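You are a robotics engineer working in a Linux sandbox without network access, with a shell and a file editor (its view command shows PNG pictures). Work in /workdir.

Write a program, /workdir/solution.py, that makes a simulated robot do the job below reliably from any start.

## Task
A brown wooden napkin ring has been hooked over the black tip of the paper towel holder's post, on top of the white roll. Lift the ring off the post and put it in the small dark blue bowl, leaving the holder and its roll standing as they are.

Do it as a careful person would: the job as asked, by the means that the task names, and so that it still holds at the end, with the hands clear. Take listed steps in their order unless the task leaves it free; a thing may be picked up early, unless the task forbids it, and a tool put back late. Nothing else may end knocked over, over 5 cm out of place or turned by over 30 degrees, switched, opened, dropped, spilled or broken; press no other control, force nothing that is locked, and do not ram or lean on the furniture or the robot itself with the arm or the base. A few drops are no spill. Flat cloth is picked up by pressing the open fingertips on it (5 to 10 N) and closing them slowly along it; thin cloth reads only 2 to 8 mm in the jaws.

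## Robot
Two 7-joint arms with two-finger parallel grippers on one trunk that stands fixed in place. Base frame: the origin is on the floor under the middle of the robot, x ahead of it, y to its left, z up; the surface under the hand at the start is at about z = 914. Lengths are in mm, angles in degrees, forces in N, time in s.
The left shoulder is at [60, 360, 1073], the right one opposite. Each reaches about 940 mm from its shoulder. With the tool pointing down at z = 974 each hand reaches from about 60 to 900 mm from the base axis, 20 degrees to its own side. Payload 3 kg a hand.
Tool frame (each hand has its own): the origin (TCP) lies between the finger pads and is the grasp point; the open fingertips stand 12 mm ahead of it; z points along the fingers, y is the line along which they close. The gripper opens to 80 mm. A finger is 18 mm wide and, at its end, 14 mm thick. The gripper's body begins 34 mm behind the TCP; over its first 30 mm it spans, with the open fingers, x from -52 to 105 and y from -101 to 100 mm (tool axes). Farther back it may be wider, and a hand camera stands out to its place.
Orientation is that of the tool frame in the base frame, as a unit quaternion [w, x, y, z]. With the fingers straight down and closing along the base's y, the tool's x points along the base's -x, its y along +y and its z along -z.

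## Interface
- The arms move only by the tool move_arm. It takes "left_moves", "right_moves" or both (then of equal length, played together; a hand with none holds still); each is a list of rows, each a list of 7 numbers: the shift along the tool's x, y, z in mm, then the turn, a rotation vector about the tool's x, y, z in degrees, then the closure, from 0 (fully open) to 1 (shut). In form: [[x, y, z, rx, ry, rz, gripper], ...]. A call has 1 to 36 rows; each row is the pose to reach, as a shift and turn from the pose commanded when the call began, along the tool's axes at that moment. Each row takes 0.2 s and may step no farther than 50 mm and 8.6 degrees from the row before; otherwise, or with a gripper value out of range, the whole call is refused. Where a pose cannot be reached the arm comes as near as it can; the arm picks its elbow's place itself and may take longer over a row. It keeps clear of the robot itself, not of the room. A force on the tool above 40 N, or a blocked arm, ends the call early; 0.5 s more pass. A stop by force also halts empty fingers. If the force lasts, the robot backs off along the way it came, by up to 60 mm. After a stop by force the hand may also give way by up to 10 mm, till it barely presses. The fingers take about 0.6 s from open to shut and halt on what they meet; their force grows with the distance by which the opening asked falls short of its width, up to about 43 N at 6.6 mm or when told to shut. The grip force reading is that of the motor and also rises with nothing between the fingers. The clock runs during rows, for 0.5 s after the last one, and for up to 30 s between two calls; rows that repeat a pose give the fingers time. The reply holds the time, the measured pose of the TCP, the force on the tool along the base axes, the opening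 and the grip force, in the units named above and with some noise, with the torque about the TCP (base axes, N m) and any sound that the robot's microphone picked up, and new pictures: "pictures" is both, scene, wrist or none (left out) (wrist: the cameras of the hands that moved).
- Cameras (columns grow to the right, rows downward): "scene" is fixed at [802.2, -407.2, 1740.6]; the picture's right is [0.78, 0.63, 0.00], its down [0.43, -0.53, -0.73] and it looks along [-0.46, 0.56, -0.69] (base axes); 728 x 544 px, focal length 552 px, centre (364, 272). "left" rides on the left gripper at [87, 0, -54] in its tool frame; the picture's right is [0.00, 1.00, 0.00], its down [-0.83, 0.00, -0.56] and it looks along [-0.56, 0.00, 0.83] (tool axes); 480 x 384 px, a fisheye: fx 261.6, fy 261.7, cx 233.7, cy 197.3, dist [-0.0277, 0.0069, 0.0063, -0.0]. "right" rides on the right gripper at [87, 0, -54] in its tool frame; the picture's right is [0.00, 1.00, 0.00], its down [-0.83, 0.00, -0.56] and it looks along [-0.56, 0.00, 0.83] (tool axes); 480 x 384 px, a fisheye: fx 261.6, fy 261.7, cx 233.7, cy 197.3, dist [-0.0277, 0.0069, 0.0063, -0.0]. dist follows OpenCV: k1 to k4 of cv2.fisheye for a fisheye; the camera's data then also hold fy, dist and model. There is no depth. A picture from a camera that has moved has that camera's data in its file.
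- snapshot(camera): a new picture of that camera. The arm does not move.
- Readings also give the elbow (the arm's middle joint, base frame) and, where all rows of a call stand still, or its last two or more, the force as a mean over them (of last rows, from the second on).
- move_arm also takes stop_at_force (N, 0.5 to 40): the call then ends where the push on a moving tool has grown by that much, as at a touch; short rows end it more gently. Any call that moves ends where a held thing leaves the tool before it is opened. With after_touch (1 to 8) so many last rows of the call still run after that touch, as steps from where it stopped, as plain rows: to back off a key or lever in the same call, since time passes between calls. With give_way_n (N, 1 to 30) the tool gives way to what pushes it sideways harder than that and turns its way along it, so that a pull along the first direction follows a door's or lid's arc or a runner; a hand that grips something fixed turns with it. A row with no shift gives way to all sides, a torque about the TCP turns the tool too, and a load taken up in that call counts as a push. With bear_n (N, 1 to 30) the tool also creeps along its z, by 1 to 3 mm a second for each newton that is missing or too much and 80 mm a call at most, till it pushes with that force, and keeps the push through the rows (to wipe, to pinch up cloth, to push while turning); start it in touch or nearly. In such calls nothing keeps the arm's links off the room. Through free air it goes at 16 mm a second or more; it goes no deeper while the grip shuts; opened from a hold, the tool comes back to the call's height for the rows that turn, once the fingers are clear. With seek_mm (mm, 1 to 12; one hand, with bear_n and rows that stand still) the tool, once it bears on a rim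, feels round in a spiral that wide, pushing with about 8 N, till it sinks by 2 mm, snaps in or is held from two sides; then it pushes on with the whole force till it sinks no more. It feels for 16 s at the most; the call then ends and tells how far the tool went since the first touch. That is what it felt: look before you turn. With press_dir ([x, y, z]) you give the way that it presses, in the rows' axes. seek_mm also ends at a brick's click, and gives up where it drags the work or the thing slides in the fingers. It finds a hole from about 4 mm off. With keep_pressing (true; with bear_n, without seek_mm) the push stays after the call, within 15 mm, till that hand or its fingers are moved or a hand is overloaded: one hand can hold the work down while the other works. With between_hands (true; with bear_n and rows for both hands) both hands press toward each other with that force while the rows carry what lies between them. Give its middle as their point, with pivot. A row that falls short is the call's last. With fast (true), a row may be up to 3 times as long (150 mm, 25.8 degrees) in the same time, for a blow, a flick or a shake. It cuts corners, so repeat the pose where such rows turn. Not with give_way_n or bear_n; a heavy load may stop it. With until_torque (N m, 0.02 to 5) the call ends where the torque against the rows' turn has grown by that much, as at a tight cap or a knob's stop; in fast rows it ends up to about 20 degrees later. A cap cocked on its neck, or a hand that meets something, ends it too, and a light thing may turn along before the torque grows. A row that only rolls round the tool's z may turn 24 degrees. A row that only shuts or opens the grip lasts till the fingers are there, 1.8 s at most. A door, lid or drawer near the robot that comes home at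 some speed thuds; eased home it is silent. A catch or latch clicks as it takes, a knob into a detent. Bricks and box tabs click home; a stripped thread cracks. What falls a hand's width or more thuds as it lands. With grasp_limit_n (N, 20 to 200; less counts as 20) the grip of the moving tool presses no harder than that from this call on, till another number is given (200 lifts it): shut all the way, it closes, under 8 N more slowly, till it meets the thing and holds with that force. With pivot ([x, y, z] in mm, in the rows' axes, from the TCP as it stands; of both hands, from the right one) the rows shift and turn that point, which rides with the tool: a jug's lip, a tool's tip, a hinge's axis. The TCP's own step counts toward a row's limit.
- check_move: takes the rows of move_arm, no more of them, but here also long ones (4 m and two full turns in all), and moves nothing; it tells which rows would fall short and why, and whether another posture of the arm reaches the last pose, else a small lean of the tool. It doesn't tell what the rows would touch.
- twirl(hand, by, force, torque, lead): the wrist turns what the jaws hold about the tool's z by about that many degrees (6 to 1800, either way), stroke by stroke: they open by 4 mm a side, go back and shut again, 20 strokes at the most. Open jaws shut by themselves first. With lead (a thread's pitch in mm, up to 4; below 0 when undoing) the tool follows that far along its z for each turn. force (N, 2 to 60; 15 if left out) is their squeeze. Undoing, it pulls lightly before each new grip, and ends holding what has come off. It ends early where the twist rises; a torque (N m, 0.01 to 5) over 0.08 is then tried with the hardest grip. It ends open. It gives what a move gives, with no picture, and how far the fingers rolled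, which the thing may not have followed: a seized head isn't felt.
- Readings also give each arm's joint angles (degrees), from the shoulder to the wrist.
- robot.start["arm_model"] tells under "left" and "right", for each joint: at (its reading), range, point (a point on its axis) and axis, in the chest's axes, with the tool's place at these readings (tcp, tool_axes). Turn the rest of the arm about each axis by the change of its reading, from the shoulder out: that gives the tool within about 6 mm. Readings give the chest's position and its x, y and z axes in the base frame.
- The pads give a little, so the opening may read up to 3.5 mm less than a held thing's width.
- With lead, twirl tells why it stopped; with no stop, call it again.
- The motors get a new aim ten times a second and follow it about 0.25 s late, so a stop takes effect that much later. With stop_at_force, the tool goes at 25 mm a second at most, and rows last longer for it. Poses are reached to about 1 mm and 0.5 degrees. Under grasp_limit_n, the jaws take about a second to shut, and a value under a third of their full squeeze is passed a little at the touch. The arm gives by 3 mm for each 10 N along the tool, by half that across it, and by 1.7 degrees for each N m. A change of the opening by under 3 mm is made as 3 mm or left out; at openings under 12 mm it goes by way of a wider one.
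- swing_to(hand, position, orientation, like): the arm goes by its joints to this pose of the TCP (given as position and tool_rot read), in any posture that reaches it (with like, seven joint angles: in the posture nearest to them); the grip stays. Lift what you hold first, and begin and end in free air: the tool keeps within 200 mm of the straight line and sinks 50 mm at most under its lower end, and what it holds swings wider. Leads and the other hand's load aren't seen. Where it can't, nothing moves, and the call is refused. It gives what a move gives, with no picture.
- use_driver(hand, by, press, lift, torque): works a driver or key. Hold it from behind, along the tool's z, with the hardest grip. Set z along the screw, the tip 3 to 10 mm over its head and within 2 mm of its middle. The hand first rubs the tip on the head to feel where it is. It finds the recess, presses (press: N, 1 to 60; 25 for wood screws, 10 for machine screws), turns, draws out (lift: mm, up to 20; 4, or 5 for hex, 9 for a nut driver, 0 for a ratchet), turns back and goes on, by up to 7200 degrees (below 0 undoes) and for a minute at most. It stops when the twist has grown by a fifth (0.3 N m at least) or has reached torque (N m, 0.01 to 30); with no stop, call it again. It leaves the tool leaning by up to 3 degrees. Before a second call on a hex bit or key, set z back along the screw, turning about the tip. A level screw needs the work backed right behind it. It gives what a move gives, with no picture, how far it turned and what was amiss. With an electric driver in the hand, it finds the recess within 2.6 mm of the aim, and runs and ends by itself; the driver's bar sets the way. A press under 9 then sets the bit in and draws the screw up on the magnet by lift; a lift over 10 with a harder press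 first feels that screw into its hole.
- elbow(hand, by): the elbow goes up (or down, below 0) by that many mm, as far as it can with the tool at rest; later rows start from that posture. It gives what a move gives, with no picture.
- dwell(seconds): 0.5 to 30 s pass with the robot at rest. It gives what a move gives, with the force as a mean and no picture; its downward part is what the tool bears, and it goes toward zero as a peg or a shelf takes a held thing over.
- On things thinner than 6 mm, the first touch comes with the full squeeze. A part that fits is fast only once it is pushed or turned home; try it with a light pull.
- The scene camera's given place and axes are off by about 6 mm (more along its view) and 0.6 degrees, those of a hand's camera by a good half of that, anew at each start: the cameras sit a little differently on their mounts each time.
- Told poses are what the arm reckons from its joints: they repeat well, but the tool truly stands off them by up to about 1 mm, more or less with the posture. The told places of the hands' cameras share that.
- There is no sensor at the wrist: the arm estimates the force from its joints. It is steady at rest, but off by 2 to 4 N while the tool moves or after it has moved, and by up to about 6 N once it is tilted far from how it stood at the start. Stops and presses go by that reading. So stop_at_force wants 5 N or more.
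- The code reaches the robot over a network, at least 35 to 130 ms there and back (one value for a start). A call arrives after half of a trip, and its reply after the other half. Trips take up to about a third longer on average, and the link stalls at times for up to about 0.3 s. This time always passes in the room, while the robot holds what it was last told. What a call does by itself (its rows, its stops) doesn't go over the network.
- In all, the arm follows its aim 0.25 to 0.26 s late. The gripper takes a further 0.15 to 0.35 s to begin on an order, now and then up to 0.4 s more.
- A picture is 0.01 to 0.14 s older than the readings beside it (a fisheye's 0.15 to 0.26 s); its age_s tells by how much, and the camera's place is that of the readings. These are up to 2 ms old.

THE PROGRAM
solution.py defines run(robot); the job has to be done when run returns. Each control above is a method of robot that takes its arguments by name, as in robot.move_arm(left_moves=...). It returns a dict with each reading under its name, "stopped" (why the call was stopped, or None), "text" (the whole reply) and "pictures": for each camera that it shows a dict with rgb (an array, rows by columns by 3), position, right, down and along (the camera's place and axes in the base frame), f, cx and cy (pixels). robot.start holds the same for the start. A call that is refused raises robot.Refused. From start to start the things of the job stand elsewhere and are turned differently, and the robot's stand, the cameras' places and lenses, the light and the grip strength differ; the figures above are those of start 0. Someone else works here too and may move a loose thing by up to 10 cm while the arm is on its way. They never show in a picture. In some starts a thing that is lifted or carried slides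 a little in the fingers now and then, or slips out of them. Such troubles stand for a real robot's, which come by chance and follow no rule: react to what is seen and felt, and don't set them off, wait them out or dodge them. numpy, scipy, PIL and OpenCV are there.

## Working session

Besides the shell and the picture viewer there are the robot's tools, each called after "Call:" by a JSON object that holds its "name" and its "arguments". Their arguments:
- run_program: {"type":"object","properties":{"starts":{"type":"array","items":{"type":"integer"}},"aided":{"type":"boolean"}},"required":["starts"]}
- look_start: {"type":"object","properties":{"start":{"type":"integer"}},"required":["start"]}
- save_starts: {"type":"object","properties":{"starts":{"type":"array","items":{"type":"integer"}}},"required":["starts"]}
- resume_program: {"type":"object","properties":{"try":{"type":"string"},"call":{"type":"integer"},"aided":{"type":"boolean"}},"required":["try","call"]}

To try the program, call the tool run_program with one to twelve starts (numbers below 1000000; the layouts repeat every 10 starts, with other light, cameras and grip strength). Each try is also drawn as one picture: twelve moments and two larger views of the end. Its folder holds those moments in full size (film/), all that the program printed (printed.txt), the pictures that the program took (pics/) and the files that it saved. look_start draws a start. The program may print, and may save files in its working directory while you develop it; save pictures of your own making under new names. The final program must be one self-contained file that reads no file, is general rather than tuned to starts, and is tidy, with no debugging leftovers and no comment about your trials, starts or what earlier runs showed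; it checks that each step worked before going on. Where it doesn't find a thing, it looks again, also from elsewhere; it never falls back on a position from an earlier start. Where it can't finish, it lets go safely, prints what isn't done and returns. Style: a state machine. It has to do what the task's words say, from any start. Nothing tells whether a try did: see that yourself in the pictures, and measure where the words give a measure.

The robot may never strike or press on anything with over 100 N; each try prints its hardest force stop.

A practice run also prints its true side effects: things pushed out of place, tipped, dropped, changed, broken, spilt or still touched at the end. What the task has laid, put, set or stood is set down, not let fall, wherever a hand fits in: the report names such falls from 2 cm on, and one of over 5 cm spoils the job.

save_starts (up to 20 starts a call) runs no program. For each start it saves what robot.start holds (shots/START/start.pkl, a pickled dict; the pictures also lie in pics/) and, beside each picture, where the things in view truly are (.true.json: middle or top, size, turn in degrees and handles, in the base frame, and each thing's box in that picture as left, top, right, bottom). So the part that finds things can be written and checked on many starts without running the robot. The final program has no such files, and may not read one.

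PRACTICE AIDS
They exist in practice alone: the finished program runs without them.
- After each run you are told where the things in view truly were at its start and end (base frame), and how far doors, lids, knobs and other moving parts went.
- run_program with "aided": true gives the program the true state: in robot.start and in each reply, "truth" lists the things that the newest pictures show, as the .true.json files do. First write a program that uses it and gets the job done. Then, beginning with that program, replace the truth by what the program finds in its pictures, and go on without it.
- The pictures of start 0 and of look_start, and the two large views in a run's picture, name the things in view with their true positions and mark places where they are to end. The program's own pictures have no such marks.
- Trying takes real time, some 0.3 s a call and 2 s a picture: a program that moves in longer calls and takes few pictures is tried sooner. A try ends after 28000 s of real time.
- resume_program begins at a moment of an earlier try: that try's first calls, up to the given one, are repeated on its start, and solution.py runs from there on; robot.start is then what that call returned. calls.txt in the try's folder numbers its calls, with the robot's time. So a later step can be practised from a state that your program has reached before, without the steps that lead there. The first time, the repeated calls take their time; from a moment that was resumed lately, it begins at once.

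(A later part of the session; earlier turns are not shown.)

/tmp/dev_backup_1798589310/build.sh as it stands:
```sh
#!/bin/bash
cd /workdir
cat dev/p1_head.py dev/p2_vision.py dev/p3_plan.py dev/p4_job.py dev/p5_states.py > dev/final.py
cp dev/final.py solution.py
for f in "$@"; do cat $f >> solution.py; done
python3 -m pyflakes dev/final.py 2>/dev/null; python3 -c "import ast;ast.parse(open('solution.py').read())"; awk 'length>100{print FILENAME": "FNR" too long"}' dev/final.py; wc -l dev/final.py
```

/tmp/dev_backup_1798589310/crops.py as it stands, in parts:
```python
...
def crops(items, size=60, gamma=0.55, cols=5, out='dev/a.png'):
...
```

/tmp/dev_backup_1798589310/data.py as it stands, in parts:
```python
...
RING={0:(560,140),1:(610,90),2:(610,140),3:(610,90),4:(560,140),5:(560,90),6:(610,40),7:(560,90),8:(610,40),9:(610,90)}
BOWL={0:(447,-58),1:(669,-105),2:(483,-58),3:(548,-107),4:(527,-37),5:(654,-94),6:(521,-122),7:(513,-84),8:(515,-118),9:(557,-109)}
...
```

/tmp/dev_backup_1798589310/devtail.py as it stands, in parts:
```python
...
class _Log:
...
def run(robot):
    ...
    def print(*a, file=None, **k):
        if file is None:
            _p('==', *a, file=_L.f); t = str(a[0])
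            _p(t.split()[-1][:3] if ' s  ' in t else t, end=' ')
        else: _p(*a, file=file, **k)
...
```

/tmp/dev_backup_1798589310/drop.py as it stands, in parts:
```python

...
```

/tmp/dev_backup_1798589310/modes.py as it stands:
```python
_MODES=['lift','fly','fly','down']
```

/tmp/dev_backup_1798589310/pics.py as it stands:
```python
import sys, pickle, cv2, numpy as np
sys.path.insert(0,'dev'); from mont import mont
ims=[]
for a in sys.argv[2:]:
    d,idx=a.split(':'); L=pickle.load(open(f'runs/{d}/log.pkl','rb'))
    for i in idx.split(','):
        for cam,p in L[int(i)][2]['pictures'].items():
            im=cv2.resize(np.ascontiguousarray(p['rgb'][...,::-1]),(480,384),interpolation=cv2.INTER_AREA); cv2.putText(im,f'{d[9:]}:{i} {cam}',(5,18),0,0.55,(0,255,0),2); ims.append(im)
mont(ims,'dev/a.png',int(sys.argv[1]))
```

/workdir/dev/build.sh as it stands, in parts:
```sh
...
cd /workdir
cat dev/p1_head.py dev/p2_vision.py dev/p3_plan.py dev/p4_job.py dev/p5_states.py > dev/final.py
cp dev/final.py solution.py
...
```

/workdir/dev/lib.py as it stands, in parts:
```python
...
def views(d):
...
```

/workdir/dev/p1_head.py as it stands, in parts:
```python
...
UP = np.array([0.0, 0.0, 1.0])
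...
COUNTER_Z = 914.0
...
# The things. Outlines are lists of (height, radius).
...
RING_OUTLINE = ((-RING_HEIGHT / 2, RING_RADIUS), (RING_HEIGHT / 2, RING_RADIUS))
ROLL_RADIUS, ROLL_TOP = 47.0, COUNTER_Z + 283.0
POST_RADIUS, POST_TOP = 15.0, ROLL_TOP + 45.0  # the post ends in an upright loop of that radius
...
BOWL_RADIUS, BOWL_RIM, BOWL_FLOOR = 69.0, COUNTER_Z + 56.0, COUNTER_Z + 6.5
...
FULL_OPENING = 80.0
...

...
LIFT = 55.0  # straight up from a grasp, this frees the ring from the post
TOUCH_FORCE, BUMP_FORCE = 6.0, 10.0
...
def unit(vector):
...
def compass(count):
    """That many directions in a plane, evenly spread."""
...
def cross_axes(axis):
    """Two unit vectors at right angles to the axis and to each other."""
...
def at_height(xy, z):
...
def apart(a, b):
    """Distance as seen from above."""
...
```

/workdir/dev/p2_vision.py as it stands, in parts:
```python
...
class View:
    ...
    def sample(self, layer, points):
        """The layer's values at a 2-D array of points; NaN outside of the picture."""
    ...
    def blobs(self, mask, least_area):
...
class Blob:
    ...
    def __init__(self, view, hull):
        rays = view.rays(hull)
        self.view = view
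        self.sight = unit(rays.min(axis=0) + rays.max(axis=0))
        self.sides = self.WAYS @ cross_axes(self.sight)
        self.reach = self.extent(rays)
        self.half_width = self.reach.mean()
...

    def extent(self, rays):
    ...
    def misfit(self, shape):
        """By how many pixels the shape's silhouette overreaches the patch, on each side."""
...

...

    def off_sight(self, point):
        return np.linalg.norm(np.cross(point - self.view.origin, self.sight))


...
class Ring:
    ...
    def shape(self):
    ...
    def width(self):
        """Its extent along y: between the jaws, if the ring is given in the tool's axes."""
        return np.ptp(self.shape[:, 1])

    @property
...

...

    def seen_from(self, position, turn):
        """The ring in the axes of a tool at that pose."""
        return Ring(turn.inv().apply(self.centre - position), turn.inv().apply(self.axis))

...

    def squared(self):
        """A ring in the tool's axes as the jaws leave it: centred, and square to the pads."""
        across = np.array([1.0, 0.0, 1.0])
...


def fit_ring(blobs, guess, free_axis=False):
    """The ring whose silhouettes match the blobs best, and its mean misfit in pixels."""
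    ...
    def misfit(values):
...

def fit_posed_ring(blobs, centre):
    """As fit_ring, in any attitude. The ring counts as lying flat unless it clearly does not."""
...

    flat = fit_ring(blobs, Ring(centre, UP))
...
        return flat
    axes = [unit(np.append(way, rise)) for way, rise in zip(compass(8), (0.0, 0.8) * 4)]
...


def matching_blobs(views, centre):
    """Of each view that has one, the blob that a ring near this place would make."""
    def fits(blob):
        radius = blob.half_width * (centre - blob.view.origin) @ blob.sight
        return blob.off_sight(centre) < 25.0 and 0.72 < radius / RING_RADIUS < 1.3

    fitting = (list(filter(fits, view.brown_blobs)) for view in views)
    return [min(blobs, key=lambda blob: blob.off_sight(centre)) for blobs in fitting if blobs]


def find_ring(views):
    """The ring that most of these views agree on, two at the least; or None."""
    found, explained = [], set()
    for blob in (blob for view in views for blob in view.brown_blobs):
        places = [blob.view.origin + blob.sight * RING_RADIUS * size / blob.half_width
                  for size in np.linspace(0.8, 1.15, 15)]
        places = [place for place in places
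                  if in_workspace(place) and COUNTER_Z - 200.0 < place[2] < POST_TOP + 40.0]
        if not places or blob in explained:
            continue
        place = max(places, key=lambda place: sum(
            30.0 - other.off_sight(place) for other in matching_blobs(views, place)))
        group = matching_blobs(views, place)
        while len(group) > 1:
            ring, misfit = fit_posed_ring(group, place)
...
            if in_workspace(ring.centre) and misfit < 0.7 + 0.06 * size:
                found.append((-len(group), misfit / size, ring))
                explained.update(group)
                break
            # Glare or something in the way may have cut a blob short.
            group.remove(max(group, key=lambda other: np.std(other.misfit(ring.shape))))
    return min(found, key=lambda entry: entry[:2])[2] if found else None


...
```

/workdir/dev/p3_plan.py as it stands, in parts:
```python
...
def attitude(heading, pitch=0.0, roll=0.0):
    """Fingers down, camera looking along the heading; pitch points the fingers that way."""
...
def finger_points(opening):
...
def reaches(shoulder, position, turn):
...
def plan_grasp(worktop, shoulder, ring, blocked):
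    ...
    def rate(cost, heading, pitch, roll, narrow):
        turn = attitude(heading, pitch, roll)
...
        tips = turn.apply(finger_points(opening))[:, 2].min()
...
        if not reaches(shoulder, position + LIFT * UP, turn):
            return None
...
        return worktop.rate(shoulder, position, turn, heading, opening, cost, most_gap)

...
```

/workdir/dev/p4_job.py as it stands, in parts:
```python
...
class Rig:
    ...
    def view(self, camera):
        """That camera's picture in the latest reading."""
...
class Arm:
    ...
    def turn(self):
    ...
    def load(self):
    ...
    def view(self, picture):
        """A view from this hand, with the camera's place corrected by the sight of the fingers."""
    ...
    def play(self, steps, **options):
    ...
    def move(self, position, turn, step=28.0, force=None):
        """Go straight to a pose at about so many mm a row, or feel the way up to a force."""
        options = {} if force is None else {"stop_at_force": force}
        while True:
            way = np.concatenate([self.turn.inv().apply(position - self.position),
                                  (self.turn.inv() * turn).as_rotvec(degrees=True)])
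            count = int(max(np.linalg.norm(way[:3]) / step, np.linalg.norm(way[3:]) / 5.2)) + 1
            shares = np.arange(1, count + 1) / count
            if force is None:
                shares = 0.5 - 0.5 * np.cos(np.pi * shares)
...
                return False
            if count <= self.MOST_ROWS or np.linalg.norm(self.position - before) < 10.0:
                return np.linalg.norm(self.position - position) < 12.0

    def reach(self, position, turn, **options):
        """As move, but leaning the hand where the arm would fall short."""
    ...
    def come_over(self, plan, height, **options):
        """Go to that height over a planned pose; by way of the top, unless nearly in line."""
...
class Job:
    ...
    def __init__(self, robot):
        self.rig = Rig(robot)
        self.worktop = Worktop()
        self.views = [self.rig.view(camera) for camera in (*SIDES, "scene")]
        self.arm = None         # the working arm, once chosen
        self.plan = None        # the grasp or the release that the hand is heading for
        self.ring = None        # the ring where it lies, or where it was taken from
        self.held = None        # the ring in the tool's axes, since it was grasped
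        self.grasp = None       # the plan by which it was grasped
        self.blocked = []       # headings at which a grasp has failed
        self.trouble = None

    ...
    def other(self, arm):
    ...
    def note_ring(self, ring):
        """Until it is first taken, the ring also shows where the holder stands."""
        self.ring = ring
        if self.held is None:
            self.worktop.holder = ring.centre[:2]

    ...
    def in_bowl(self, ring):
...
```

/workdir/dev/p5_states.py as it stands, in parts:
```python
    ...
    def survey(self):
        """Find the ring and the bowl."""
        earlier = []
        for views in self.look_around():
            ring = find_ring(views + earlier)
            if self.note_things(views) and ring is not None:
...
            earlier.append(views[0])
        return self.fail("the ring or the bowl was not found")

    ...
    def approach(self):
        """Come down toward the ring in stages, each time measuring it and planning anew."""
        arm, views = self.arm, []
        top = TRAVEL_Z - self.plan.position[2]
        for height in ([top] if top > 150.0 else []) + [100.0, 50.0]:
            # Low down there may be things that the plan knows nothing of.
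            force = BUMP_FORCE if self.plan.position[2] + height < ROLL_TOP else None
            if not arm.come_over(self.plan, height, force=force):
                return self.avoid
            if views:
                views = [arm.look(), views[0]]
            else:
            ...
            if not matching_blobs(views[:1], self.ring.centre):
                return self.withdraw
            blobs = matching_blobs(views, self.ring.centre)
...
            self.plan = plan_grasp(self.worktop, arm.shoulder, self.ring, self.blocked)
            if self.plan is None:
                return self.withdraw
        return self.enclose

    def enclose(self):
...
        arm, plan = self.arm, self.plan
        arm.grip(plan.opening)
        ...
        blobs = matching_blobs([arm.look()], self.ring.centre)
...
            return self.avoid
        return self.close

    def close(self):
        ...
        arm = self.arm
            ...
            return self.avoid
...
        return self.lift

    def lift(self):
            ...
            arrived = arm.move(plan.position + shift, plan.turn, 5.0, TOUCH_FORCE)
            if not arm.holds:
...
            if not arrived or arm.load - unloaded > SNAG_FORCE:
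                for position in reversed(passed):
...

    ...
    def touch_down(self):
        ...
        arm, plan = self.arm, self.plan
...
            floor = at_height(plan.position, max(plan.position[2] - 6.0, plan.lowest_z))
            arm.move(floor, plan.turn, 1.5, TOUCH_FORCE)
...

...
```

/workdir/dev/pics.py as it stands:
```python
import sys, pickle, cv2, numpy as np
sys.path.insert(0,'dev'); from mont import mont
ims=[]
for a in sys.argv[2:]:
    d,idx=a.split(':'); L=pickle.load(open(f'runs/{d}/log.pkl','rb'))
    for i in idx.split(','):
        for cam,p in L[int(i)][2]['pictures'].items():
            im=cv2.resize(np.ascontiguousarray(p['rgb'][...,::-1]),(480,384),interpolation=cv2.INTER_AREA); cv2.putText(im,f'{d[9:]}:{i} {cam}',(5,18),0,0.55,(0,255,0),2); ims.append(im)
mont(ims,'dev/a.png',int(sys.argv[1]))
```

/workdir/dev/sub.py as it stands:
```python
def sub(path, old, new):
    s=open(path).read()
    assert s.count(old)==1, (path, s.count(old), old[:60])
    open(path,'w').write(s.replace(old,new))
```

```bash
cd /workdir; python3 - <<'E'
import sys; sys.path.insert(0,'dev')
from sub import sub
H,V,P,J,S=('dev/p1_head.py','dev/p2_vision.py','dev/p3_plan.py','dev/p4_job.py','dev/p5_states.py')
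def where(text): return next(f for f in (H,V,P,J,S) if text in open(f).read())
def edit(old,new): sub(where(old),old,new)

edit('''RING_RADIUS, RING_HEIGHT = 23.5, 25.0
''','''RING_RADIUS, RING_BORE, RING_HEIGHT = 23.5, 16.5, 25.0
''')
edit('''# At this height of the TCP, a ring that hangs from the very fingertips still clears the post.
TRAVEL_Z = POST_TOP + RING_HEIGHT + 16.0
''','''# At this height of the TCP, a ring that is held by its very edge still clears the post.
TRAVEL_Z = POST_TOP + 2.0 * RING_RADIUS
''')
edit('''    def off_sight(self, point):
''','''    def bore_contrast(self, ring):
        """From -1 to 1: how clearly that ring's near face shows light around a dark bore."""
        sight = ring.centre - self.view.origin
        aside = 2.0 * self.misfit(ring.shape) @ self.sides / len(self.sides) / self.view.focal[0]
        face = ring.axis * np.copysign(1.0, -ring.axis @ sight)
        middle = ring.centre - aside * np.linalg.norm(sight) + face * RING_HEIGHT / 2
        circles = np.multiply.outer((RING_BORE + 3.0, RING_BORE - 2.5), self.WAYS @ cross_axes(face))
        rim, bore = self.view.sample(self.view.light, middle + circles)
        return np.nan_to_num(np.clip((rim - bore) / 0.3, -1.0, 1.0)).mean()

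    def off_sight(self, point):
''')
s=open(V).read()
a=s.index('def fit_posed_ring('); b=s.index('def matching_blobs(')
s=s[:a]+'''def fit_posed_ring(blobs, centre):
    """As fit_ring, in any attitude. The ring counts as lying flat unless it clearly does not."""
    def doubt(fit):
        # Two attitudes can have the same silhouette, but they show the bore in different places.
        contrasts = [blob.bore_contrast(fit[0]) for blob in blobs]
        return fit[1] * np.exp(-1.2 * np.average(contrasts, weights=[b.size for b in blobs]))

    flat = fit_ring(blobs, Ring(centre, UP))
    if doubt(flat) < 0.5:
        return flat
    axes = [unit(np.append(way, rise)) for way, rise in zip(compass(8), (0.0, 0.8) * 4)]
    tipped = min((fit_ring(blobs, Ring(centre, axis), free_axis=True) for axis in axes), key=doubt)
    return tipped if doubt(tipped) < 0.7 * doubt(flat) else flat


'''+s[b:]
open(V,'w').write(s)
edit('''        self.half_width = self.reach.mean()
''','''        self.half_width = self.reach.mean()
        self.size = self.half_width * view.focal[0]
''')
edit('''            size = np.mean([other.half_width * other.view.focal[0] for other in group])
''','''            size = np.mean([other.size for other in group])
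''')
edit('''    def seen_from(self, position, turn):
''','''    def settled(self, sight):
        """The ring slid along a line of sight onto the counter or the roll, if it is nearly there."""
        lift = min(COUNTER_Z - self.bottom, ROLL_TOP - self.bottom, key=abs)
        return Ring(self.centre + sight * lift / sight[2], self.axis) if abs(lift) < 10.0 else self

    def seen_from(self, position, turn):
''')
edit('''    def squared(self):
        """A ring in the tool's axes as the jaws leave it: centred, and square to the pads."""
        across = np.array([1.0, 0.0, 1.0])
        by_faces = abs(self.axis[1]) > 0.7
        return Ring(self.centre * across, unit(self.axis * (1.0 - across if by_faces else across)))
''','''    def squared(self):
        """A ring in the tool's axes as the jaws leave it: centred, and square to the pads."""
        across = np.array([1.0, 0.0, 1.0])
        axis = self.axis * (1.0 - across if self.faces_pads else across)
        return Ring(self.centre * across, unit(axis))
''')
edit('''        return np.ptp(self.shape[:, 1])
''','''        return np.ptp(self.shape[:, 1])

    @property
    def faces_pads(self):
        """Whether a ring in the tool's axes turns its faces to the pads, rather than its wall."""
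        return abs(self.axis[1]) > 0.7
''')

# grasp
edit('''    # The fingertips must come below the top of the line along which the pads meet the ring.
    highest_tips = ring.centre[2] + abs(ring.axis[2]) * RING_HEIGHT / 2 - 4.0
''','')
edit('''        width = ring.seen_from(0.0, turn).width
        opening = min(width + 12.0, FULL_OPENING) if narrow else FULL_OPENING
        tips = turn.apply(finger_points(opening))[:, 2].min()
        position = at_height(ring.centre, max(ring.centre[2] + 1.0, ring.bottom + 4.0 - tips))
        if not reaches(shoulder, position + LIFT * UP, turn):
            return None
        most_gap = highest_tips - tips - position[2]
''','''        seen = ring.seen_from(0.0, turn)
        opening = min(seen.width + 14.0, FULL_OPENING) if narrow else FULL_OPENING
        tips = turn.apply(finger_points(opening))[:, 2].min()
        # The pads go as deep as the ring's middle; on its faces, they must stay above the bore.
        best_z = ring.centre[2] + (RING_BORE + 1.0) * seen.faces_pads
        position = at_height(ring.centre, max(best_z, ring.bottom + 3.0 - tips))
        if not reaches(shoulder, position + LIFT * UP, turn):
            return None
        most_gap = best_z + 5.0 + 5.0 * abs(ring.axis[2]) - position[2]
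''')

# slipping
edit('''            before = self.position
            if not self.play(np.outer(shares[:self.MOST_ROWS], way), **options):
                return False
''','''            before, width = self.position, self.width
            finished = self.play(np.outer(shares[:self.MOST_ROWS], way), **options)
            if self.width < width - 3.0:
                # What was held has slipped: give the jaws time to shut on it, or on nothing.
                self.rig.reading = self.rig.robot.dwell(seconds=1.0)
            if not finished:
                return False
''')

# job
edit('''        self.was_set_down = False
        self.trouble''','''        self.trouble''')
edit('''        support = BOWL_FLOOR if self.in_bowl(ring) else COUNTER_Z
        sunk = support - ring.bottom
        self.ring = replace(ring, centre=ring.centre + sunk * UP) if 0.0 < sunk < 15.0 else ring
''','''        self.ring = ring
''')
edit('''                self.note_ring(ring)
                return self.finish if self.was_set_down and self.in_bowl(ring) else self.choose
''','''                self.note_ring(ring.settled(UP))
                return self.finish if self.held and self.in_bowl(ring) else self.choose
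''')
edit('''            self.note_ring(fit_posed_ring(blobs, self.ring.centre)[0])
''','''            self.note_ring(fit_posed_ring(blobs, self.ring.centre)[0].settled(blobs[0].sight))
''')
edit('''        """Lower the open fingers around the ring, and see that it lies between them."""
''','''        """Lower the open fingers around the ring; if it shows, it must lie between them."""
''')
edit('''        if not blobs or apart(fit_ring(blobs, self.ring)[0].centre, self.ring.centre) > 6.0:
            return self.withdraw
''','''        if blobs and apart(fit_ring(blobs, self.ring)[0].centre, self.ring.centre) > 7.0:
            return self.avoid
''')
edit('''        self.held, self.grasp, self.was_set_down = held, self.plan, False
''','''        self.held, self.grasp = held, self.plan
''')
s=open(S).read()
s=s.replace('''            if not arm.holds:
                return self.withdraw
''','''            if not arm.holds:
                return self.lose
''')
open(S,'w').write(s)
edit('''        near = arm.come_over(plan, 18.0, step=12.0)
        if near:
''','''        if arm.come_over(plan, 18.0, step=12.0):
''')
edit('''            self.was_set_down = near
            return self.withdraw
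''','''            return self.lose
''')
edit('''        self.was_set_down = True
        return self.withdraw
''','''        return self.withdraw

    def lose(self):
        """The jaws have shut on nothing: the ring has to be looked for where it fell."""
        print("The ring slipped out of the fingers.")
        return self.withdraw
''')
E
dev/build.sh; grep -n "was_set_down" dev/final.py
cat > dev/t17.py <<'E'
exec(open('dev/lib.py').read())
from data import RING,BOWL
E=[]
for d in sorted(glob.glob('runs/00[4-7]_*')):
    d=d[5:]; s=int(d.split('start')[1]); V=views(d); c=np.array([*RING[s%10],1209.5])
    t0=time.time(); r0=find_ring([V['left'],V['right'],V['scene']]); t1=time.time()-t0
    ks=[k for k in V if isinstance(k,int)]
    b=matching_blobs([V[k] for k in ks[:3]],r0.centre); r1=fit_posed_ring(b,r0.centre)[0]; s1=r1.settled(b[0].sight)
    b=matching_blobs([V[ks[3]],V[ks[0]]],s1.centre); r2=fit_posed_ring(b,s1.centre)[0]; s2=r2.settled(b[0].sight)
    b=matching_blobs([V[ks[4]]],s2.centre); r3=fit_ring(b,s2)[0]
    E.append([r2.centre-c,s2.centre-c])
    print(d,f'{t1:.1f}',r0.centre-c,round(r0.tilt),s1.centre-c,round(r1.tilt),r2.centre-c,s2.centre-c,round(r2.tilt),round(apart(r3.centre,s2.centre),1))
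E=np.array(E); print(E.mean(0),np.sqrt((E**2).mean(0)))
E
python3 dev/t17.py
```

```text
dev/final.py: 172 too long
dev/final.py: 208 too long
1024 dev/final.py
004_start20 0.1 [-9.7 -4.1  7.2] 0 [-0.5  0.1  0. ] 0 [0.2 0.8 0.3] [0.5 1.1 0. ] 0 1.4
004_start21 0.1 [-9.  -1.4  4.4] 0 [ 0.1 -0.   0. ] 0 [0.9 0.4 0.2] [1.  0.5 0. ] 0 2.1
004_start22 0.8 [-2.9 -3.5  3.7] 0 [-0.2  0.4  0. ] 0 [-0.   0.5  0.8] [0.6 1.1 0. ] 0 1.8
005_start23 0.9 [-1.   1.7  1.8] 0 [ 1.1 -0.3  0. ] 0 [ 0.7 -0.   1.6] [2. 1. 0.] 0 0.1
005_start24 0.1 [ 1.6  2.2 -1.6] 0 [0.7 0.6 0. ] 0 [-0.2  0.4  0.9] [0.5 1.1 0. ] 0 0.8
005_start25 0.1 [-1.  -0.2  3.8] 0 [0.1 0.7 0. ] 0 [0.4 1.5 0. ] [0.4 1.5 0. ] 0 0.7
005_start26 0.1 [ 10.8   8.5 -10.1] 0 [ 0.2 -0.   0. ] 0 [ 0.7  0.4 -1.3] [-0.3 -0.3  0. ] 0 3.0
005_start27 0.1 [-3.9  0.4  2.3] 0 [-0.9 -0.1  0. ] 0 [-0.3  0.2  0.7] [0.2 0.6 0. ] 0 0.1
005_start28 0.1 [ 3.6 -1.5 -3.5] 0 [0.9 1.1 0. ] 0 [0.5 1.2 1.1] [1.3 1.8 0. ] 0 0.7
005_start29 0.4 [-5.  -0.1 -0.2] 0 [-3.  -0.1  0. ] 0 [ 2.5  0.6 -1.6] [0.9 0.3 0. ] 0 39.5
005_start30 0.1 [-1.   0.5 -0.1] 0 [1.3 0.7 0. ] 0 [0.8 0.3 0.4] [1.1 0.7 0. ] 0 0.7
005_start31 0.1 [-3.5  0.6  2.5] 0 [-0.2  1.1  0. ] 0 [0.1 0.9 0.3] [0.4 1.2 0. ] 0 1.1
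005_start32 0.1 [ 2.8 -1.6 -1. ] 0 [ 0.5 -1.1  0. ] 0 [-0.6 -0.3  1.9] [1.2 1.4 0. ] 0 1.7
005_start33 0.4 [-4.9  5.6  3.7] 0 [-0.1  0.4  0. ] 0 [ 0.9  0.5 -0.5] [0.4 0.1 0. ] 0 1.9
005_start34 0.1 [1.  0.9 1.1] 0 [0.2 0.8 0. ] 0 [-0.1  0.2  0.3] [0.1 0.4 0. ] 0 2.4
006_start100 0.1 [-4.5  0.6  3. ] 0 [0.  0.7 0. ] 0 [-0.5 -0.5  2.2] [1.1 1.1 0. ] 0 0.4
006_start101 0.1 [-2.8 -2.9  0.9] 0 [1.8 1.7 0. ] 0 [ 2.   1.1 -0.9] [1.3 0.6 0. ] 0 1.2
006_start102 0.1 [ 0.1 -0.1 -0.2] 0 [0.4 1.6 0. ] 0 [-1.3 -0.4  3.3] [1.8 2.5 0. ] 0 0.4
006_start103 0.1 [ 5.2 -0.3 -2.4] 0 [0.4 1.2 0. ] 0 [ 0.3  1.1 -0.5] [-0.2  0.8  0. ] 0 1.6
006_start104 0.1 [-4.3 -0.7  0.5] 0 [-0.   0.3  0. ] 0 [0.1 0.6 1. ] [0.8 1.3 0. ] 0 1.0
006_start105 0.1 [ 0.4 -0.2  0.3] 0 [0.8 1.3 0. ] 0 [-0.1  1.2  1.6] [1.  2.2 0. ] 0 1.0
006_start106 0.1 [-6.9 -0.2  5.7] 0 [0.1 0.1 0. ] 0 [0.5 0.5 0.8] [1.1 1.  0. ] 0 0.6
006_start107 0.1 [ 2.7  0.6 -2.8] 0 [-0.1  1.   0. ] 0 [-0.4  1.   1.2] [0.4 1.7 0. ] 0 1.2
006_start108 0.1 [ 4.7 -1.6 -5.1] 0 [1.9 0.  0. ] 0 [0.7 0.2 1.9] [2.1 1.3 0. ] 0 1.9
006_start109 0.1 [ 0.4 -1.2 -0.1] 0 [ 0.2 -0.5  0. ] 0 [-1.4 -0.6  2.8] [0.9 1.4 0. ] 0 0.4
007_start100 0.1 [-4.5  0.6  3. ] 0 [0.3 1.  0. ] 0 [-0.1  0.5  2.1] [1.5 2.  0. ] 0 0.9
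007_start101 0.1 [-2.8 -2.9  0.9] 0 [1.5 1.3 0. ] 0 [0.4 1.2 1. ] [1.2 2.  0. ] 0 0.9
007_start102 0.1 [ 0.1 -0.1 -0.2] 0 [0.7 0.2 0. ] 0 [-0.3 -0.6  2.1] [1.5 1.2 0. ] 0 1.1
007_start103 0.1 [ 5.2 -0.3 -2.4] 0 [-0.1  1.1  0. ] 0 [-0.1  0.6 -0.8] [-0.7  0.1  0. ] 0 2.4
007_start108 0.1 [ 4.7 -1.6 -5.1] 0 [ 1.3 -0.1  0. ] 0 [ 1.7  0.5 -0.7] [1.1 0.1 0. ] 0 0.3
007_start109 0.1 [ 0.4 -1.2 -0.1] 0 [-0.3 -0.7  0. ] 0 [-0.7 -0.1  2. ] [1.  1.4 0. ] 0 0.2
[[0.2 0.4 0.8]
 [0.9 1.1 0. ]] [[0.9 0.7 1.4]
 [1.1 1.3 0. ]]
```

```bash
cd /workdir; cat runs/005_start29/printed.txt; echo; grep "snapshot\|note_ring\|==\|move_arm" runs/005_start29/trace.txt | cut -c1-130 | head -24; python3 - <<'E'
import sys; sys.path.insert(0,'dev')
from crops import *
crops([('005_start29',(3,4,5,7,10),(610,90,1209))],size=55,gamma=0.8,cols=5)
E
sed -n '172p;208p' dev/final.py
```

```text
sur cho app enc clo lif car low tou rel wit sur fin Done: the ring lies in the bowl. 
==   0.0 s  survey
1 move_arm ('right', 11, None) 6.1 [249.6, -200.4, 1469.6] [2.4, -0.6, -0.7] 80.0 None
2 move_arm ('left', 5, None) 7.7 [420.0, 150.0, 1380.5] [-1.1, -1.6, 0.8] 80.0 None
3 snapshot left None None None None None
4 snapshot right None None None None None
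5 snapshot scene None None None None None
6 move_arm ('left', 6, None) 14.0 [520.3, 40.4, 1330.0] [-0.2, -0.7, -0.5] 80.0 None
7 snapshot left None None None None None
8 snapshot right None None None None None
9 snapshot scene None None None None None
      note_ring [ 608.3   89.6 1210.9] [  0.   0. 100.]
==  14.0 s  choose
10 move_arm ('left', 13, None) 20.9 [249.6, 230.0, 1469.7] [-0.2, -1.0, 0.1] 80.0 None
==  20.9 s  approach
11 move_arm ('right', 18, None) 25.1 [607.7, 90.2, 1315.2] [1.3, -1.8, 0.2] 80.0 None
12 snapshot right None None None None None
13 snapshot left None None None None None
14 snapshot scene None None None None None
      note_ring [ 610.4   90.4 1209.1] [  0.   0. 100.]
15 move_arm ('right', 2, None) 26.4 [610.7, 90.3, 1264.8] [0.3, -1.4, 0.1] 80.0 None
16 snapshot right None None None None None
      note_ring [ 610.3   89.8 1209.5] [  0.   0. 100.]
==  26.4 s  enclose
17 move_arm ('right', 1, None) 27.4 [610.2, 89.8, 1259.5] [0.3, -0.8, -0.4] 80.0 None
        circles = np.multiply.outer((RING_BORE + 3.0, RING_BORE - 2.5), self.WAYS @ cross_axes(face))
        """The ring slid along a line of sight onto the counter or the roll, if it is nearly there."""
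```

View /workdir/dev/a.png

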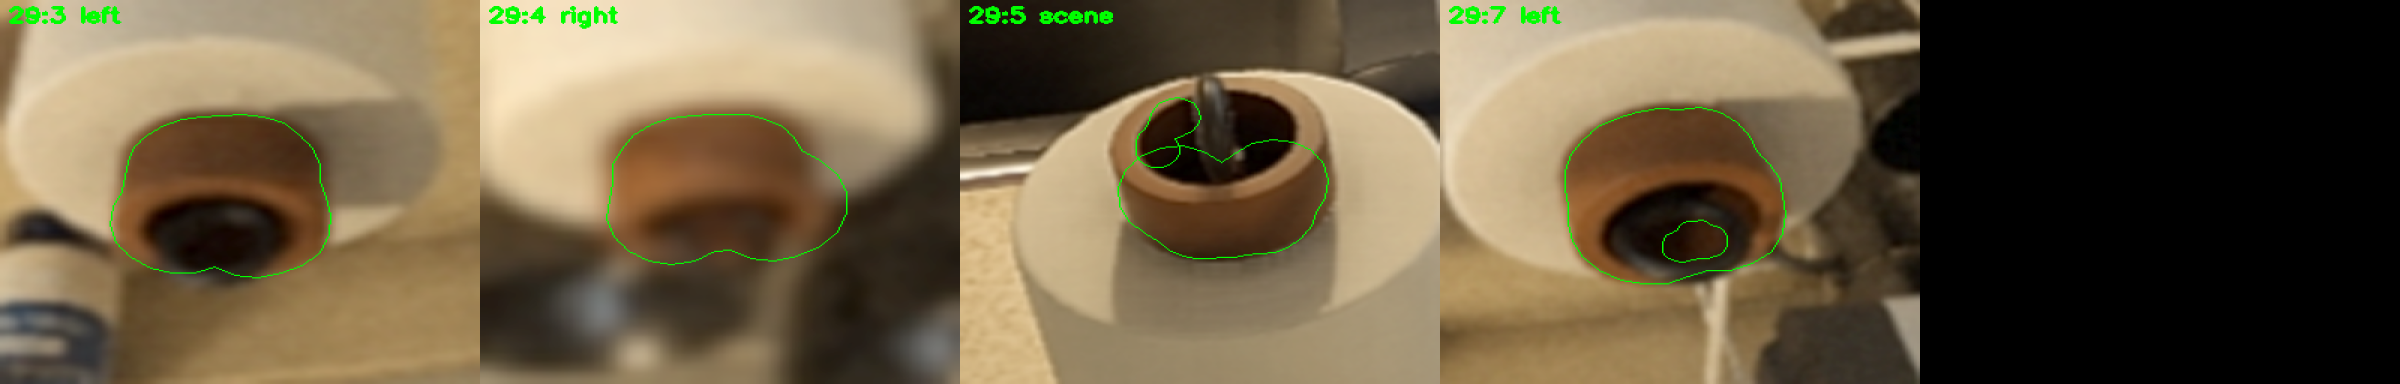

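```bash
cd /workdir; python3 - <<'E'
import sys; sys.path.insert(0,'dev')
from sub import sub
V='dev/p2_vision.py'
sub(V,'''        circles = np.multiply.outer((RING_BORE + 3.0, RING_BORE - 2.5), self.WAYS @ cross_axes(face))
''','''        circles = np.multiply.outer(RING_BORE + np.array([3.0, -2.5]), self.WAYS @ cross_axes(face))
''')
sub(V,'''"""The ring slid along a line of sight onto the counter or the roll, if it is nearly there."""''','''"""The ring slid along a line of sight onto the counter or the roll, if nearly there."""''')
E
sed -i "s/t.split()\[-1\]\[:3\] if ' s  ' in t else t/t.split()[-1][:3] if ' s  ' in t else '' if 'slipped out' in t else t/" dev/devtail.py
dev/build.sh dev/devtail.py dev/drop.py dev/modes.py
```

```text
1024 dev/final.py
```

Call:
{"name": "run_program", "arguments": {"starts": [102,103,110,111,112,113,114,115,116,117], "aided": true}}

```text
start 102: the program ran to its end; ended at 58 s after 53 calls; force stops 0; side effects: none; picture: runs/009_start102/film.png
truly, at the start (base frame, mm): napkin ring middle [610.0, 140.0, 1209.0], turned -90.0 degrees; dark blue bowl middle [483.0, -58.0, 942.0], turned 91.0 degrees; paper towel roll middle [610.0, 140.0, 1059.0], turned -90.0 degrees
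truly, at the end (base frame, mm): napkin ring middle [475.0, -59.0, 933.0], turned -101.0 degrees; dark blue bowl middle [483.0, -58.0, 942.0], turned 91.0 degrees; pink straw cup lid middle [735.0, -90.0, 1135.0], turned -90.0 degrees; paper towel roll middle [610.0, 140.0, 1059.0], turned -90.0 degrees; pink straw cup middle [735.0, -90.0, 1009.0], turned -90.0 degrees; paper towel holder middle [610.0, 140.0, 1064.0], turned -90.0 degrees
[fly 0.2] sur cho app enc clo lif car los  wit sur cho app enc clo lif car low tou rel wit sur fin Done: the ring lies in the bowl.

start 103: the program ran to its end; ended at 69 s after 55 calls; force stops 0; side effects: none; picture: runs/009_start103/film.png
truly, at the start (base frame, mm): napkin ring middle [610.0, 90.0, 1209.0], turned -90.0 degrees; dark blue bowl middle [548.0, -107.0, 942.0], turned 53.0 degrees; paper towel roll middle [610.0, 90.0, 1059.0], turned -90.0 degrees
truly, at the end (base frame, mm): napkin ring middle [543.0, -112.0, 933.0], turned 162.0 degrees; dark blue bowl middle [548.0, -107.0, 942.0], turned 53.0 degrees; pink straw cup lid middle [738.0, -140.0, 1135.0], turned -90.0 degrees; paper towel roll middle [610.0, 90.0, 1059.0], turned -90.0 degrees; pink straw cup middle [738.0, -140.0, 1009.0], turned -90.0 degrees; paper towel holder middle [610.0, 90.0, 1064.0], turned -90.0 degrees
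truly, parts that move: cutlery top drawer slides from 0 (shut) to 380 (open) mm: 0 at the start, 0 to 0 on the way, 0 at the end
[fly 0.5] sur cho app enc clo lif car los  wit sur cho app enc clo lif car low los  wit sur fin Done: the ring lies in the bowl.

start 110: the program ran to its end; ended at 26 s after 23 calls; force stops 0; side effects: napkin ring was dropped, not set down; picture: runs/009_start110/film.png
truly, at the start (base frame, mm): napkin ring middle [560.0, 140.0, 1209.0], turned -90.0 degrees; dark blue bowl middle [447.0, -58.0, 942.0], turned -53.0 degrees; paper towel roll middle [560.0, 140.0, 1059.0], turned -90.0 degrees
truly, at the end (base frame, mm): napkin ring middle [455.0, -59.0, 933.0], turned 34.0 degrees; dark blue bowl middle [447.0, -58.0, 942.0], turned -53.0 degrees; pink straw cup lid middle [668.0, -90.0, 1135.0], turned -90.0 degrees; paper towel roll middle [560.0, 140.0, 1059.0], turned -90.0 degrees; pink straw cup middle [668.0, -90.0, 1009.0], turned -90.0 degrees; paper towel holder middle [560.0, 140.0, 1064.0], turned -90.0 degrees
[fly 0.9] sur cho app enc clo lif car los  wit sur fin Done: the ring lies in the bowl.

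start 111: the program ran to its end; ended at 31 s after 28 calls; force stops 0; side effects: napkin ring was dropped, not set down; picture: runs/009_start111/film.png
truly, at the start (base frame, mm): napkin ring middle [610.0, 90.0, 1209.0], turned -90.0 degrees; dark blue bowl middle [669.0, -105.0, 942.0], turned -24.0 degrees; paper towel roll middle [610.0, 90.0, 1059.0], turned -90.0 degrees
truly, at the end (base frame, mm): napkin ring middle [662.0, -105.0, 933.0], turned -101.0 degrees; dark blue bowl middle [669.0, -105.0, 942.0], turned -24.0 degrees; pink straw cup lid middle [868.0, -140.0, 1135.0], turned -90.0 degrees; paper towel roll middle [610.0, 90.0, 1059.0], turned -90.0 degrees; pink straw cup middle [868.0, -140.0, 1009.0], turned -90.0 degrees; bottle of dish soap cap middle [990.0, -120.0, 1149.0], turned -90.0 degrees; paper towel holder middle [610.0, 90.0, 1064.0], turned -90.0 degrees; bottle of dish soap middle [990.0, -120.0, 1028.0], turned -90.0 degrees; steel mixing bowl middle [695.0, -397.0, 976.0], turned -90.0 degrees
[down 0.3] sur cho app enc clo lif car low los  wit sur fin Done: the ring lies in the bowl.

start 112: the program ran to its end; ended at 26 s after 23 calls; force stops 0; side effects: napkin ring was dropped, not set down; picture: runs/009_start112/film.png
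truly, at the start (base frame, mm): napkin ring middle [610.0, 140.0, 1209.0], turned -90.0 degrees; dark blue bowl middle [483.0, -58.0, 942.0], turned 91.0 degrees
truly, at the end (base frame, mm): 
[fly 0.6] sur cho app enc clo lif car los  wit sur fin Done: the ring lies in the bowl.

start 113: the program ran to its end; ended at 30 s after 27 calls; force stops 0; side effects: napkin ring was dropped, not set down; picture: runs/009_start113/film.png
truly, at the start (base frame, mm): napkin ring middle [610.0, 90.0, 1209.0], turned -90.0 degrees; dark blue bowl middle [548.0, -107.0, 942.0], turned 53.0 degrees; paper towel roll middle [610.0, 90.0, 1059.0], turned -90.0 degrees
truly, at the end (base frame, mm): napkin ring middle [539.0, -111.0, 933.0], turned -130.0 degrees; dark blue bowl middle [548.0, -107.0, 942.0], turned 53.0 degrees; pink straw cup lid middle [738.0, -140.0, 1135.0], turned -90.0 degrees; paper towel roll middle [610.0, 90.0, 1059.0], turned -90.0 degrees; pink straw cup middle [738.0, -140.0, 1009.0], turned -90.0 degrees; paper towel holder middle [610.0, 90.0, 1064.0], turned -90.0 degrees
[down 0.5] sur cho app enc clo lif car low los  wit sur fin Done: the ring lies in the bowl.

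start 114: the program ran to its end; ended at 32 s after 27 calls; force stops 0; side effects: napkin ring was dropped, not set down; picture: runs/009_start114/film.png
truly, at the start (base frame, mm): napkin ring middle [560.0, 140.0, 1209.0], turned -90.0 degrees; dark blue bowl middle [527.0, -37.0, 942.0], turned 60.0 degrees; paper towel roll middle [560.0, 140.0, 1059.0], turned -90.0 degrees
truly, at the end (base frame, mm): napkin ring middle [496.0, -47.0, 947.0], turned -87.0 degrees; dark blue bowl middle [527.0, -37.0, 942.0], turned 60.0 degrees; pink straw cup lid middle [704.0, -90.0, 1135.0], turned -90.0 degrees; paper towel roll middle [560.0, 140.0, 1059.0], turned -90.0 degrees; pink straw cup middle [704.0, -90.0, 1009.0], turned -90.0 degrees; paper towel holder middle [560.0, 140.0, 1064.0], turned -90.0 degrees; bottle of dish soap cap middle [940.0, -70.0, 1149.0], turned -90.0 degrees
[down 0.2] sur cho app enc clo lif car low los  wit sur fin Done: the ring lies in the bowl.

start 115: the program ran to its end; ended at 31 s after 27 calls; force stops 0; side effects: napkin ring was dropped, not set down; picture: runs/009_start115/film.png
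truly, at the start (base frame, mm): napkin ring middle [560.0, 90.0, 1209.0], turned -90.0 degrees; dark blue bowl middle [654.0, -94.0, 942.0], turned 94.0 degrees
truly, at the end (base frame, mm): napkin ring middle [642.0, -91.0, 933.0], turned -126.0 degrees; dark blue bowl middle [654.0, -94.0, 942.0], turned 94.0 degrees; pink straw cup lid middle [789.0, -140.0, 1135.0], turned -90.0 degrees; paper towel roll middle [560.0, 90.0, 1059.0], turned -90.0 degrees; pink straw cup middle [789.0, -140.0, 1009.0], turned -90.0 degrees; bottle of dish soap cap middle [940.0, -120.0, 1149.0], turned -90.0 degrees; bottle of dish soap middle [940.0, -120.0, 1028.0], turned -90.0 degrees; paper towel holder middle [560.0, 90.0, 1064.0], turned -90.0 degrees; steel mixing bowl middle [645.0, -397.0, 976.0], turned -90.0 degrees
truly, parts that move: kitchen sink hot tap turns from 0 (shut) to 85 (open) degrees: 0 at the start, 0 to 0 on the way, 0 at the end
[down 0.8] sur cho app enc clo lif car low los  wit sur fin Done: the ring lies in the bowl.

start 116: the program ran to its end; ended at 31 s after 27 calls; force stops 0; side effects: napkin ring was dropped, not set down; picture: runs/009_start116/film.png
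truly, at the start (base frame, mm): napkin ring middle [610.0, 40.0, 1209.0], turned -90.0 degrees; dark blue bowl middle [521.0, -122.0, 942.0], turned -101.0 degrees
truly, at the end (base frame, mm): napkin ring middle [537.0, -111.0, 944.0], turned -52.0 degrees; dark blue bowl middle [521.0, -122.0, 942.0], turned -101.0 degrees; paper towel roll middle [610.0, 40.0, 1059.0], turned -90.0 degrees; pink straw cup lid middle [808.0, -190.0, 1135.0], turned -90.0 degrees; paper towel holder middle [610.0, 40.0, 1064.0], turned -90.0 degrees; pink straw cup middle [808.0, -190.0, 1009.0], turned -90.0 degrees
[down 0.1] sur cho app enc clo lif car low los  wit sur fin Done: the ring lies in the bowl.

start 117: the program ran to its end; ended at 24 s after 23 calls; force stops 0; side effects: napkin ring was dropped, not set down; picture: runs/009_start117/film.png
truly, at the start (base frame, mm): napkin ring middle [560.0, 90.0, 1209.0], turned -90.0 degrees; dark blue bowl middle [513.0, -84.0, 942.0], turned -51.0 degrees
truly, at the end (base frame, mm): napkin ring middle [514.0, -81.0, 933.0], turned -100.0 degrees; dark blue bowl middle [513.0, -84.0, 942.0], turned -51.0 degrees; pink straw cup lid middle [734.0, -140.0, 1135.0], turned -90.0 degrees; paper towel roll middle [560.0, 90.0, 1059.0], turned -90.0 degrees; pink straw cup middle [734.0, -140.0, 1009.0], turned -90.0 degrees; paper towel holder middle [560.0, 90.0, 1064.0], turned -90.0 degrees
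[fly 0.7] sur cho app enc clo lif car los  wit sur fin Done: the ring lies in the bowl.
```

```bash
cd /workdir; grep  "move_arm\|dwell\|==\|note_ring\|note_hold\|find_ring" runs/009_start103/trace.txt | grep -v "== .* s  \(survey\|choose\)" | cut -c1-185 | sed -n 14,70p; echo; tail -22 runs/009_start112/trace.txt | cut -c1-150
```

```text
11 move_arm ('right', 2, None) 14.0 [610.9, 92.7, 1213.8] [0.6, -0.7, -0.1] 47.6 None
==  14.0 s  lift
12 move_arm ('right', 11, 6.0) 16.7 [610.9, 91.3, 1268.2] [0.2, -3.4, 1.6] 47.6 None
==  16.7 s  carry
13 move_arm ('right', 1, None) 17.6 [610.7, 92.0, 1290.0] [0.1, -2.1, 0.9] 47.6 None
14 move_arm ('right', 8, None) 21.3 [565.2, -110.0, 1288.2] [0.8, -0.8, -1.0] 0.0 None
15 dwell ('right', 0, None) 22.9 [565.2, -110.0, 1288.2] [0.9, -0.8, -1.0] 0.0 None
==  22.9 s  lose
== The ring slipped out of the fingers.
==  22.9 s  withdraw
19 move_arm ('right', 2, None) 24.7 [565.2, -110.0, 1288.2] [0.8, -0.8, -1.0] 79.8 None
      find_ring (array([487.6,  56.6, 921.3]), 0)
      note_ring [487.6  56.6 926.5] [  0.   0. 100.]
==  24.7 s  approach
23 move_arm ('right', 7, None) 27.5 [487.6, 56.6, 1288.8] [0.1, -3.8, 0.3] 79.8 None
      note_ring [486.9  56.  926.5] [  0.   0. 100.]
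27 move_arm ('right', 8, None) 30.0 [487.2, 55.5, 1288.8] [0.5, -1.9, 0.3] 79.8 None
28 move_arm ('right', 10, 10.0) 40.9 [486.7, 55.7, 1029.3] [0.5, -3.4, 0.1] 79.8 None
      note_ring [482.1  55.3 926.5] [  0.   0. 100.]
30 move_arm ('right', 2, 10.0) 43.6 [482.9, 54.9, 978.6] [0.6, -1.3, -0.5] 79.8 None
      note_ring [481.9  54.8 926.5] [  0.   0. 100.]
==  43.6 s  enclose
32 move_arm ('right', 1, None) 44.4 [481.5, 54.5, 974.8] [1.7, -2.7, 0.3] 79.8 None
33 move_arm ('right', 10, 6.0) 46.9 [482.2, 55.5, 928.7] [0.9, -2.7, -0.4] 79.8 None
==  46.9 s  close
35 move_arm ('right', 2, None) 49.2 [482.2, 55.5, 928.8] [0.1, -3.1, -0.2] 46.9 None
==  49.2 s  lift
36 move_arm ('right', 12, 6.0) 52.2 [482.2, 54.3, 984.7] [1.7, -1.2, -1.0] 45.5 None
==  52.2 s  carry
37 move_arm ('right', 2, None) 53.6 [481.9, 54.5, 1039.7] [-1.1, -2.3, -1.7] 45.5 None
38 move_arm ('right', 9, None) 55.9 [480.9, 55.2, 1288.4] [1.4, -4.9, -2.1] 45.5 None
39 move_arm ('right', 7, None) 58.1 [566.5, -110.9, 1289.9] [-0.5, -2.3, 0.8] 45.5 None
      note_hold [-0.8  0.1 13.9] [  -0.2    0.  -100. ]
==  58.1 s  lower
43 move_arm ('right', 1, None) 59.1 [546.1, -106.5, 1288.4] [-1.6, -2.3, -0.9] 45.5 None
44 move_arm ('right', 7, None) 61.1 [546.0, -108.0, 1107.1] [0.4, -2.6, -1.2] 45.1 None
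      note_hold [-1.1 -0.2 19.5] [  -0.2    0.  -100. ]
46 move_arm ('right', 4, None) 62.5 [545.6, -107.8, 1022.5] [-0.5, -2.0, -0.1] 37.1 stopped in row 4 (right hand): the held thing left the tool; the commanded pose is now the measured o
47 dwell ('right', 0, None) 64.0 [545.5, -108.0, 1022.4] [0.1, -2.3, -0.2] 0.0 None
==  64.0 s  lose
== The ring slipped out of the fingers.
==  64.0 s  withdraw
49 move_arm ('right', 2, None) 65.0 [545.2, -108.2, 1077.4] [-1.8, -1.9, -2.5] 0.0 None
50 move_arm ('right', 8, None) 67.2 [545.6, -108.4, 1289.1] [-0.6, -2.1, 1.0] 0.0 None
51 move_arm ('right', 2, None) 68.9 [546.0, -108.2, 1289.1] [-0.4, -2.1, 0.4] 79.4 None
      find_ring (array([ 545.7, -111.3,  930.4]), 0)
      note_ring [ 545.7 -111.3  926.5] [  0.   0. 100.]
==  68.9 s  finish
== Done: the ring lies in the bowl.

15 dwell ('right', 0, None) 23.8 [487.6, -55.6, 1288.2] [0.2, 0.8, 0.3] 0.0 None
16 snapshot right None None None None None
17 snapshot left None None None None None
      camera_error [1.1 5.3 5.2]
18 snapshot scene None None None None None
==  23.8 s  lose
== The ring slipped out of the fingers.
==  23.8 s  withdraw
19 move_arm ('right', 2, None) 26.1 [487.6, -55.6, 1288.2] [0.2, 0.8, 0.3] 79.9 None
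20 snapshot right None None None None None
21 snapshot left None None None None None
22 snapshot scene None None None None None
==  26.1 s  survey
      find_ring (array([486.7, -55. , 933.5]), 0)
      fit_rim [481.4 -60.5]
      find_bowl [481.4 -60.5]
      find_cup [739.3 -91.7]
      find_holder [609.8 138.5]
      note_ring [486.7 -55.  926.5] [  0.   0. 100.]
==  26.1 s  finish
      find_holder [609.8 138.5]
== Done: the ring lies in the bowl.
```

View /workdir/runs/009_start112/film.png

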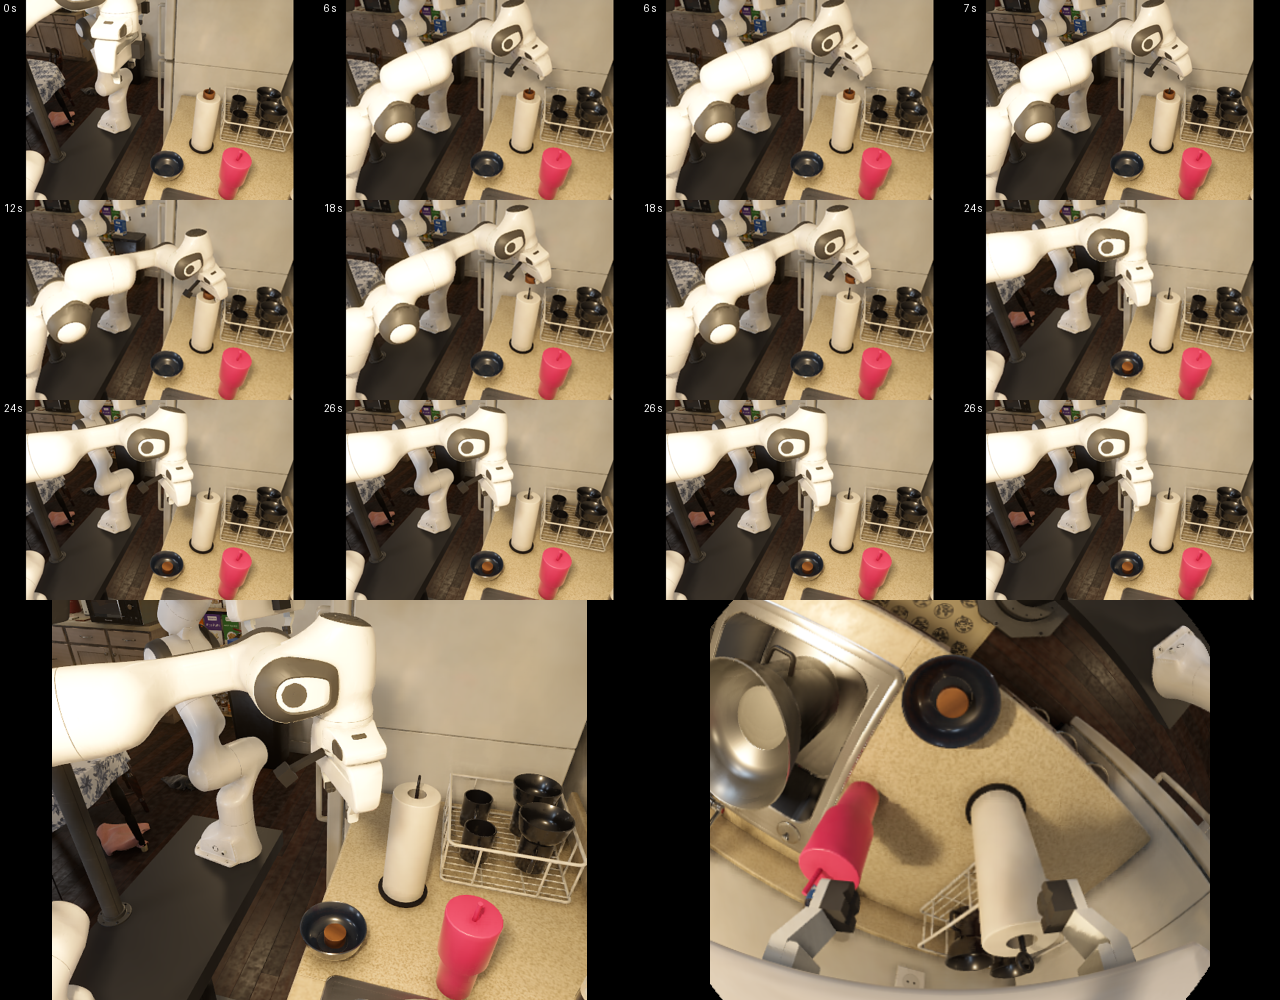

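```bash
cd /workdir; python3 dev/pics.py 3 009_start103:10,31,34,40,45,48; python3 - <<'E'
import pickle
L=pickle.load(open('runs/009_start103/log.pkl','rb'))
for i,(n,kw,r) in enumerate(L):
    if n=='move_arm' and 10<i<48 and r['right_width']<60: print(i,r['time_s'],r['right_width'],r['right_grasp_force'],r['right_tool_rot'],[l for l in r['text'].split('\n') if 'sound' in l or 'mic' in l])
E
```

```text
11 14.0 47.6 43.4 [0.101, -0.335, 0.936, 0.04] []
12 16.7 47.6 43.8 [0.1, -0.336, 0.936, 0.035] []
13 17.6 47.6 43.5 [0.126, -0.335, 0.933, 0.044] []
14 21.3 0.0 28.2 [0.002, -0.224, 0.975, 0.0] []
35 49.2 46.9 44.0 [0.001, -0.19, 0.982, 0.0] []
36 52.2 45.5 38.2 [0.001, -0.19, 0.982, 0.0] []
37 53.6 45.5 38.2 [0.001, -0.191, 0.982, 0.0] []
38 55.9 45.5 37.9 [0.0, -0.191, 0.982, 0.0] []
39 58.1 45.5 37.9 [0.004, -0.228, 0.974, -0.001] []
43 59.1 45.5 37.6 [-0.002, -0.236, 0.972, -0.001] []
44 61.1 45.1 36.5 [0.0, -0.24, 0.971, 0.003] []
46 62.5 37.1 0.1 [-0.001, -0.236, 0.972, -0.002] []
```

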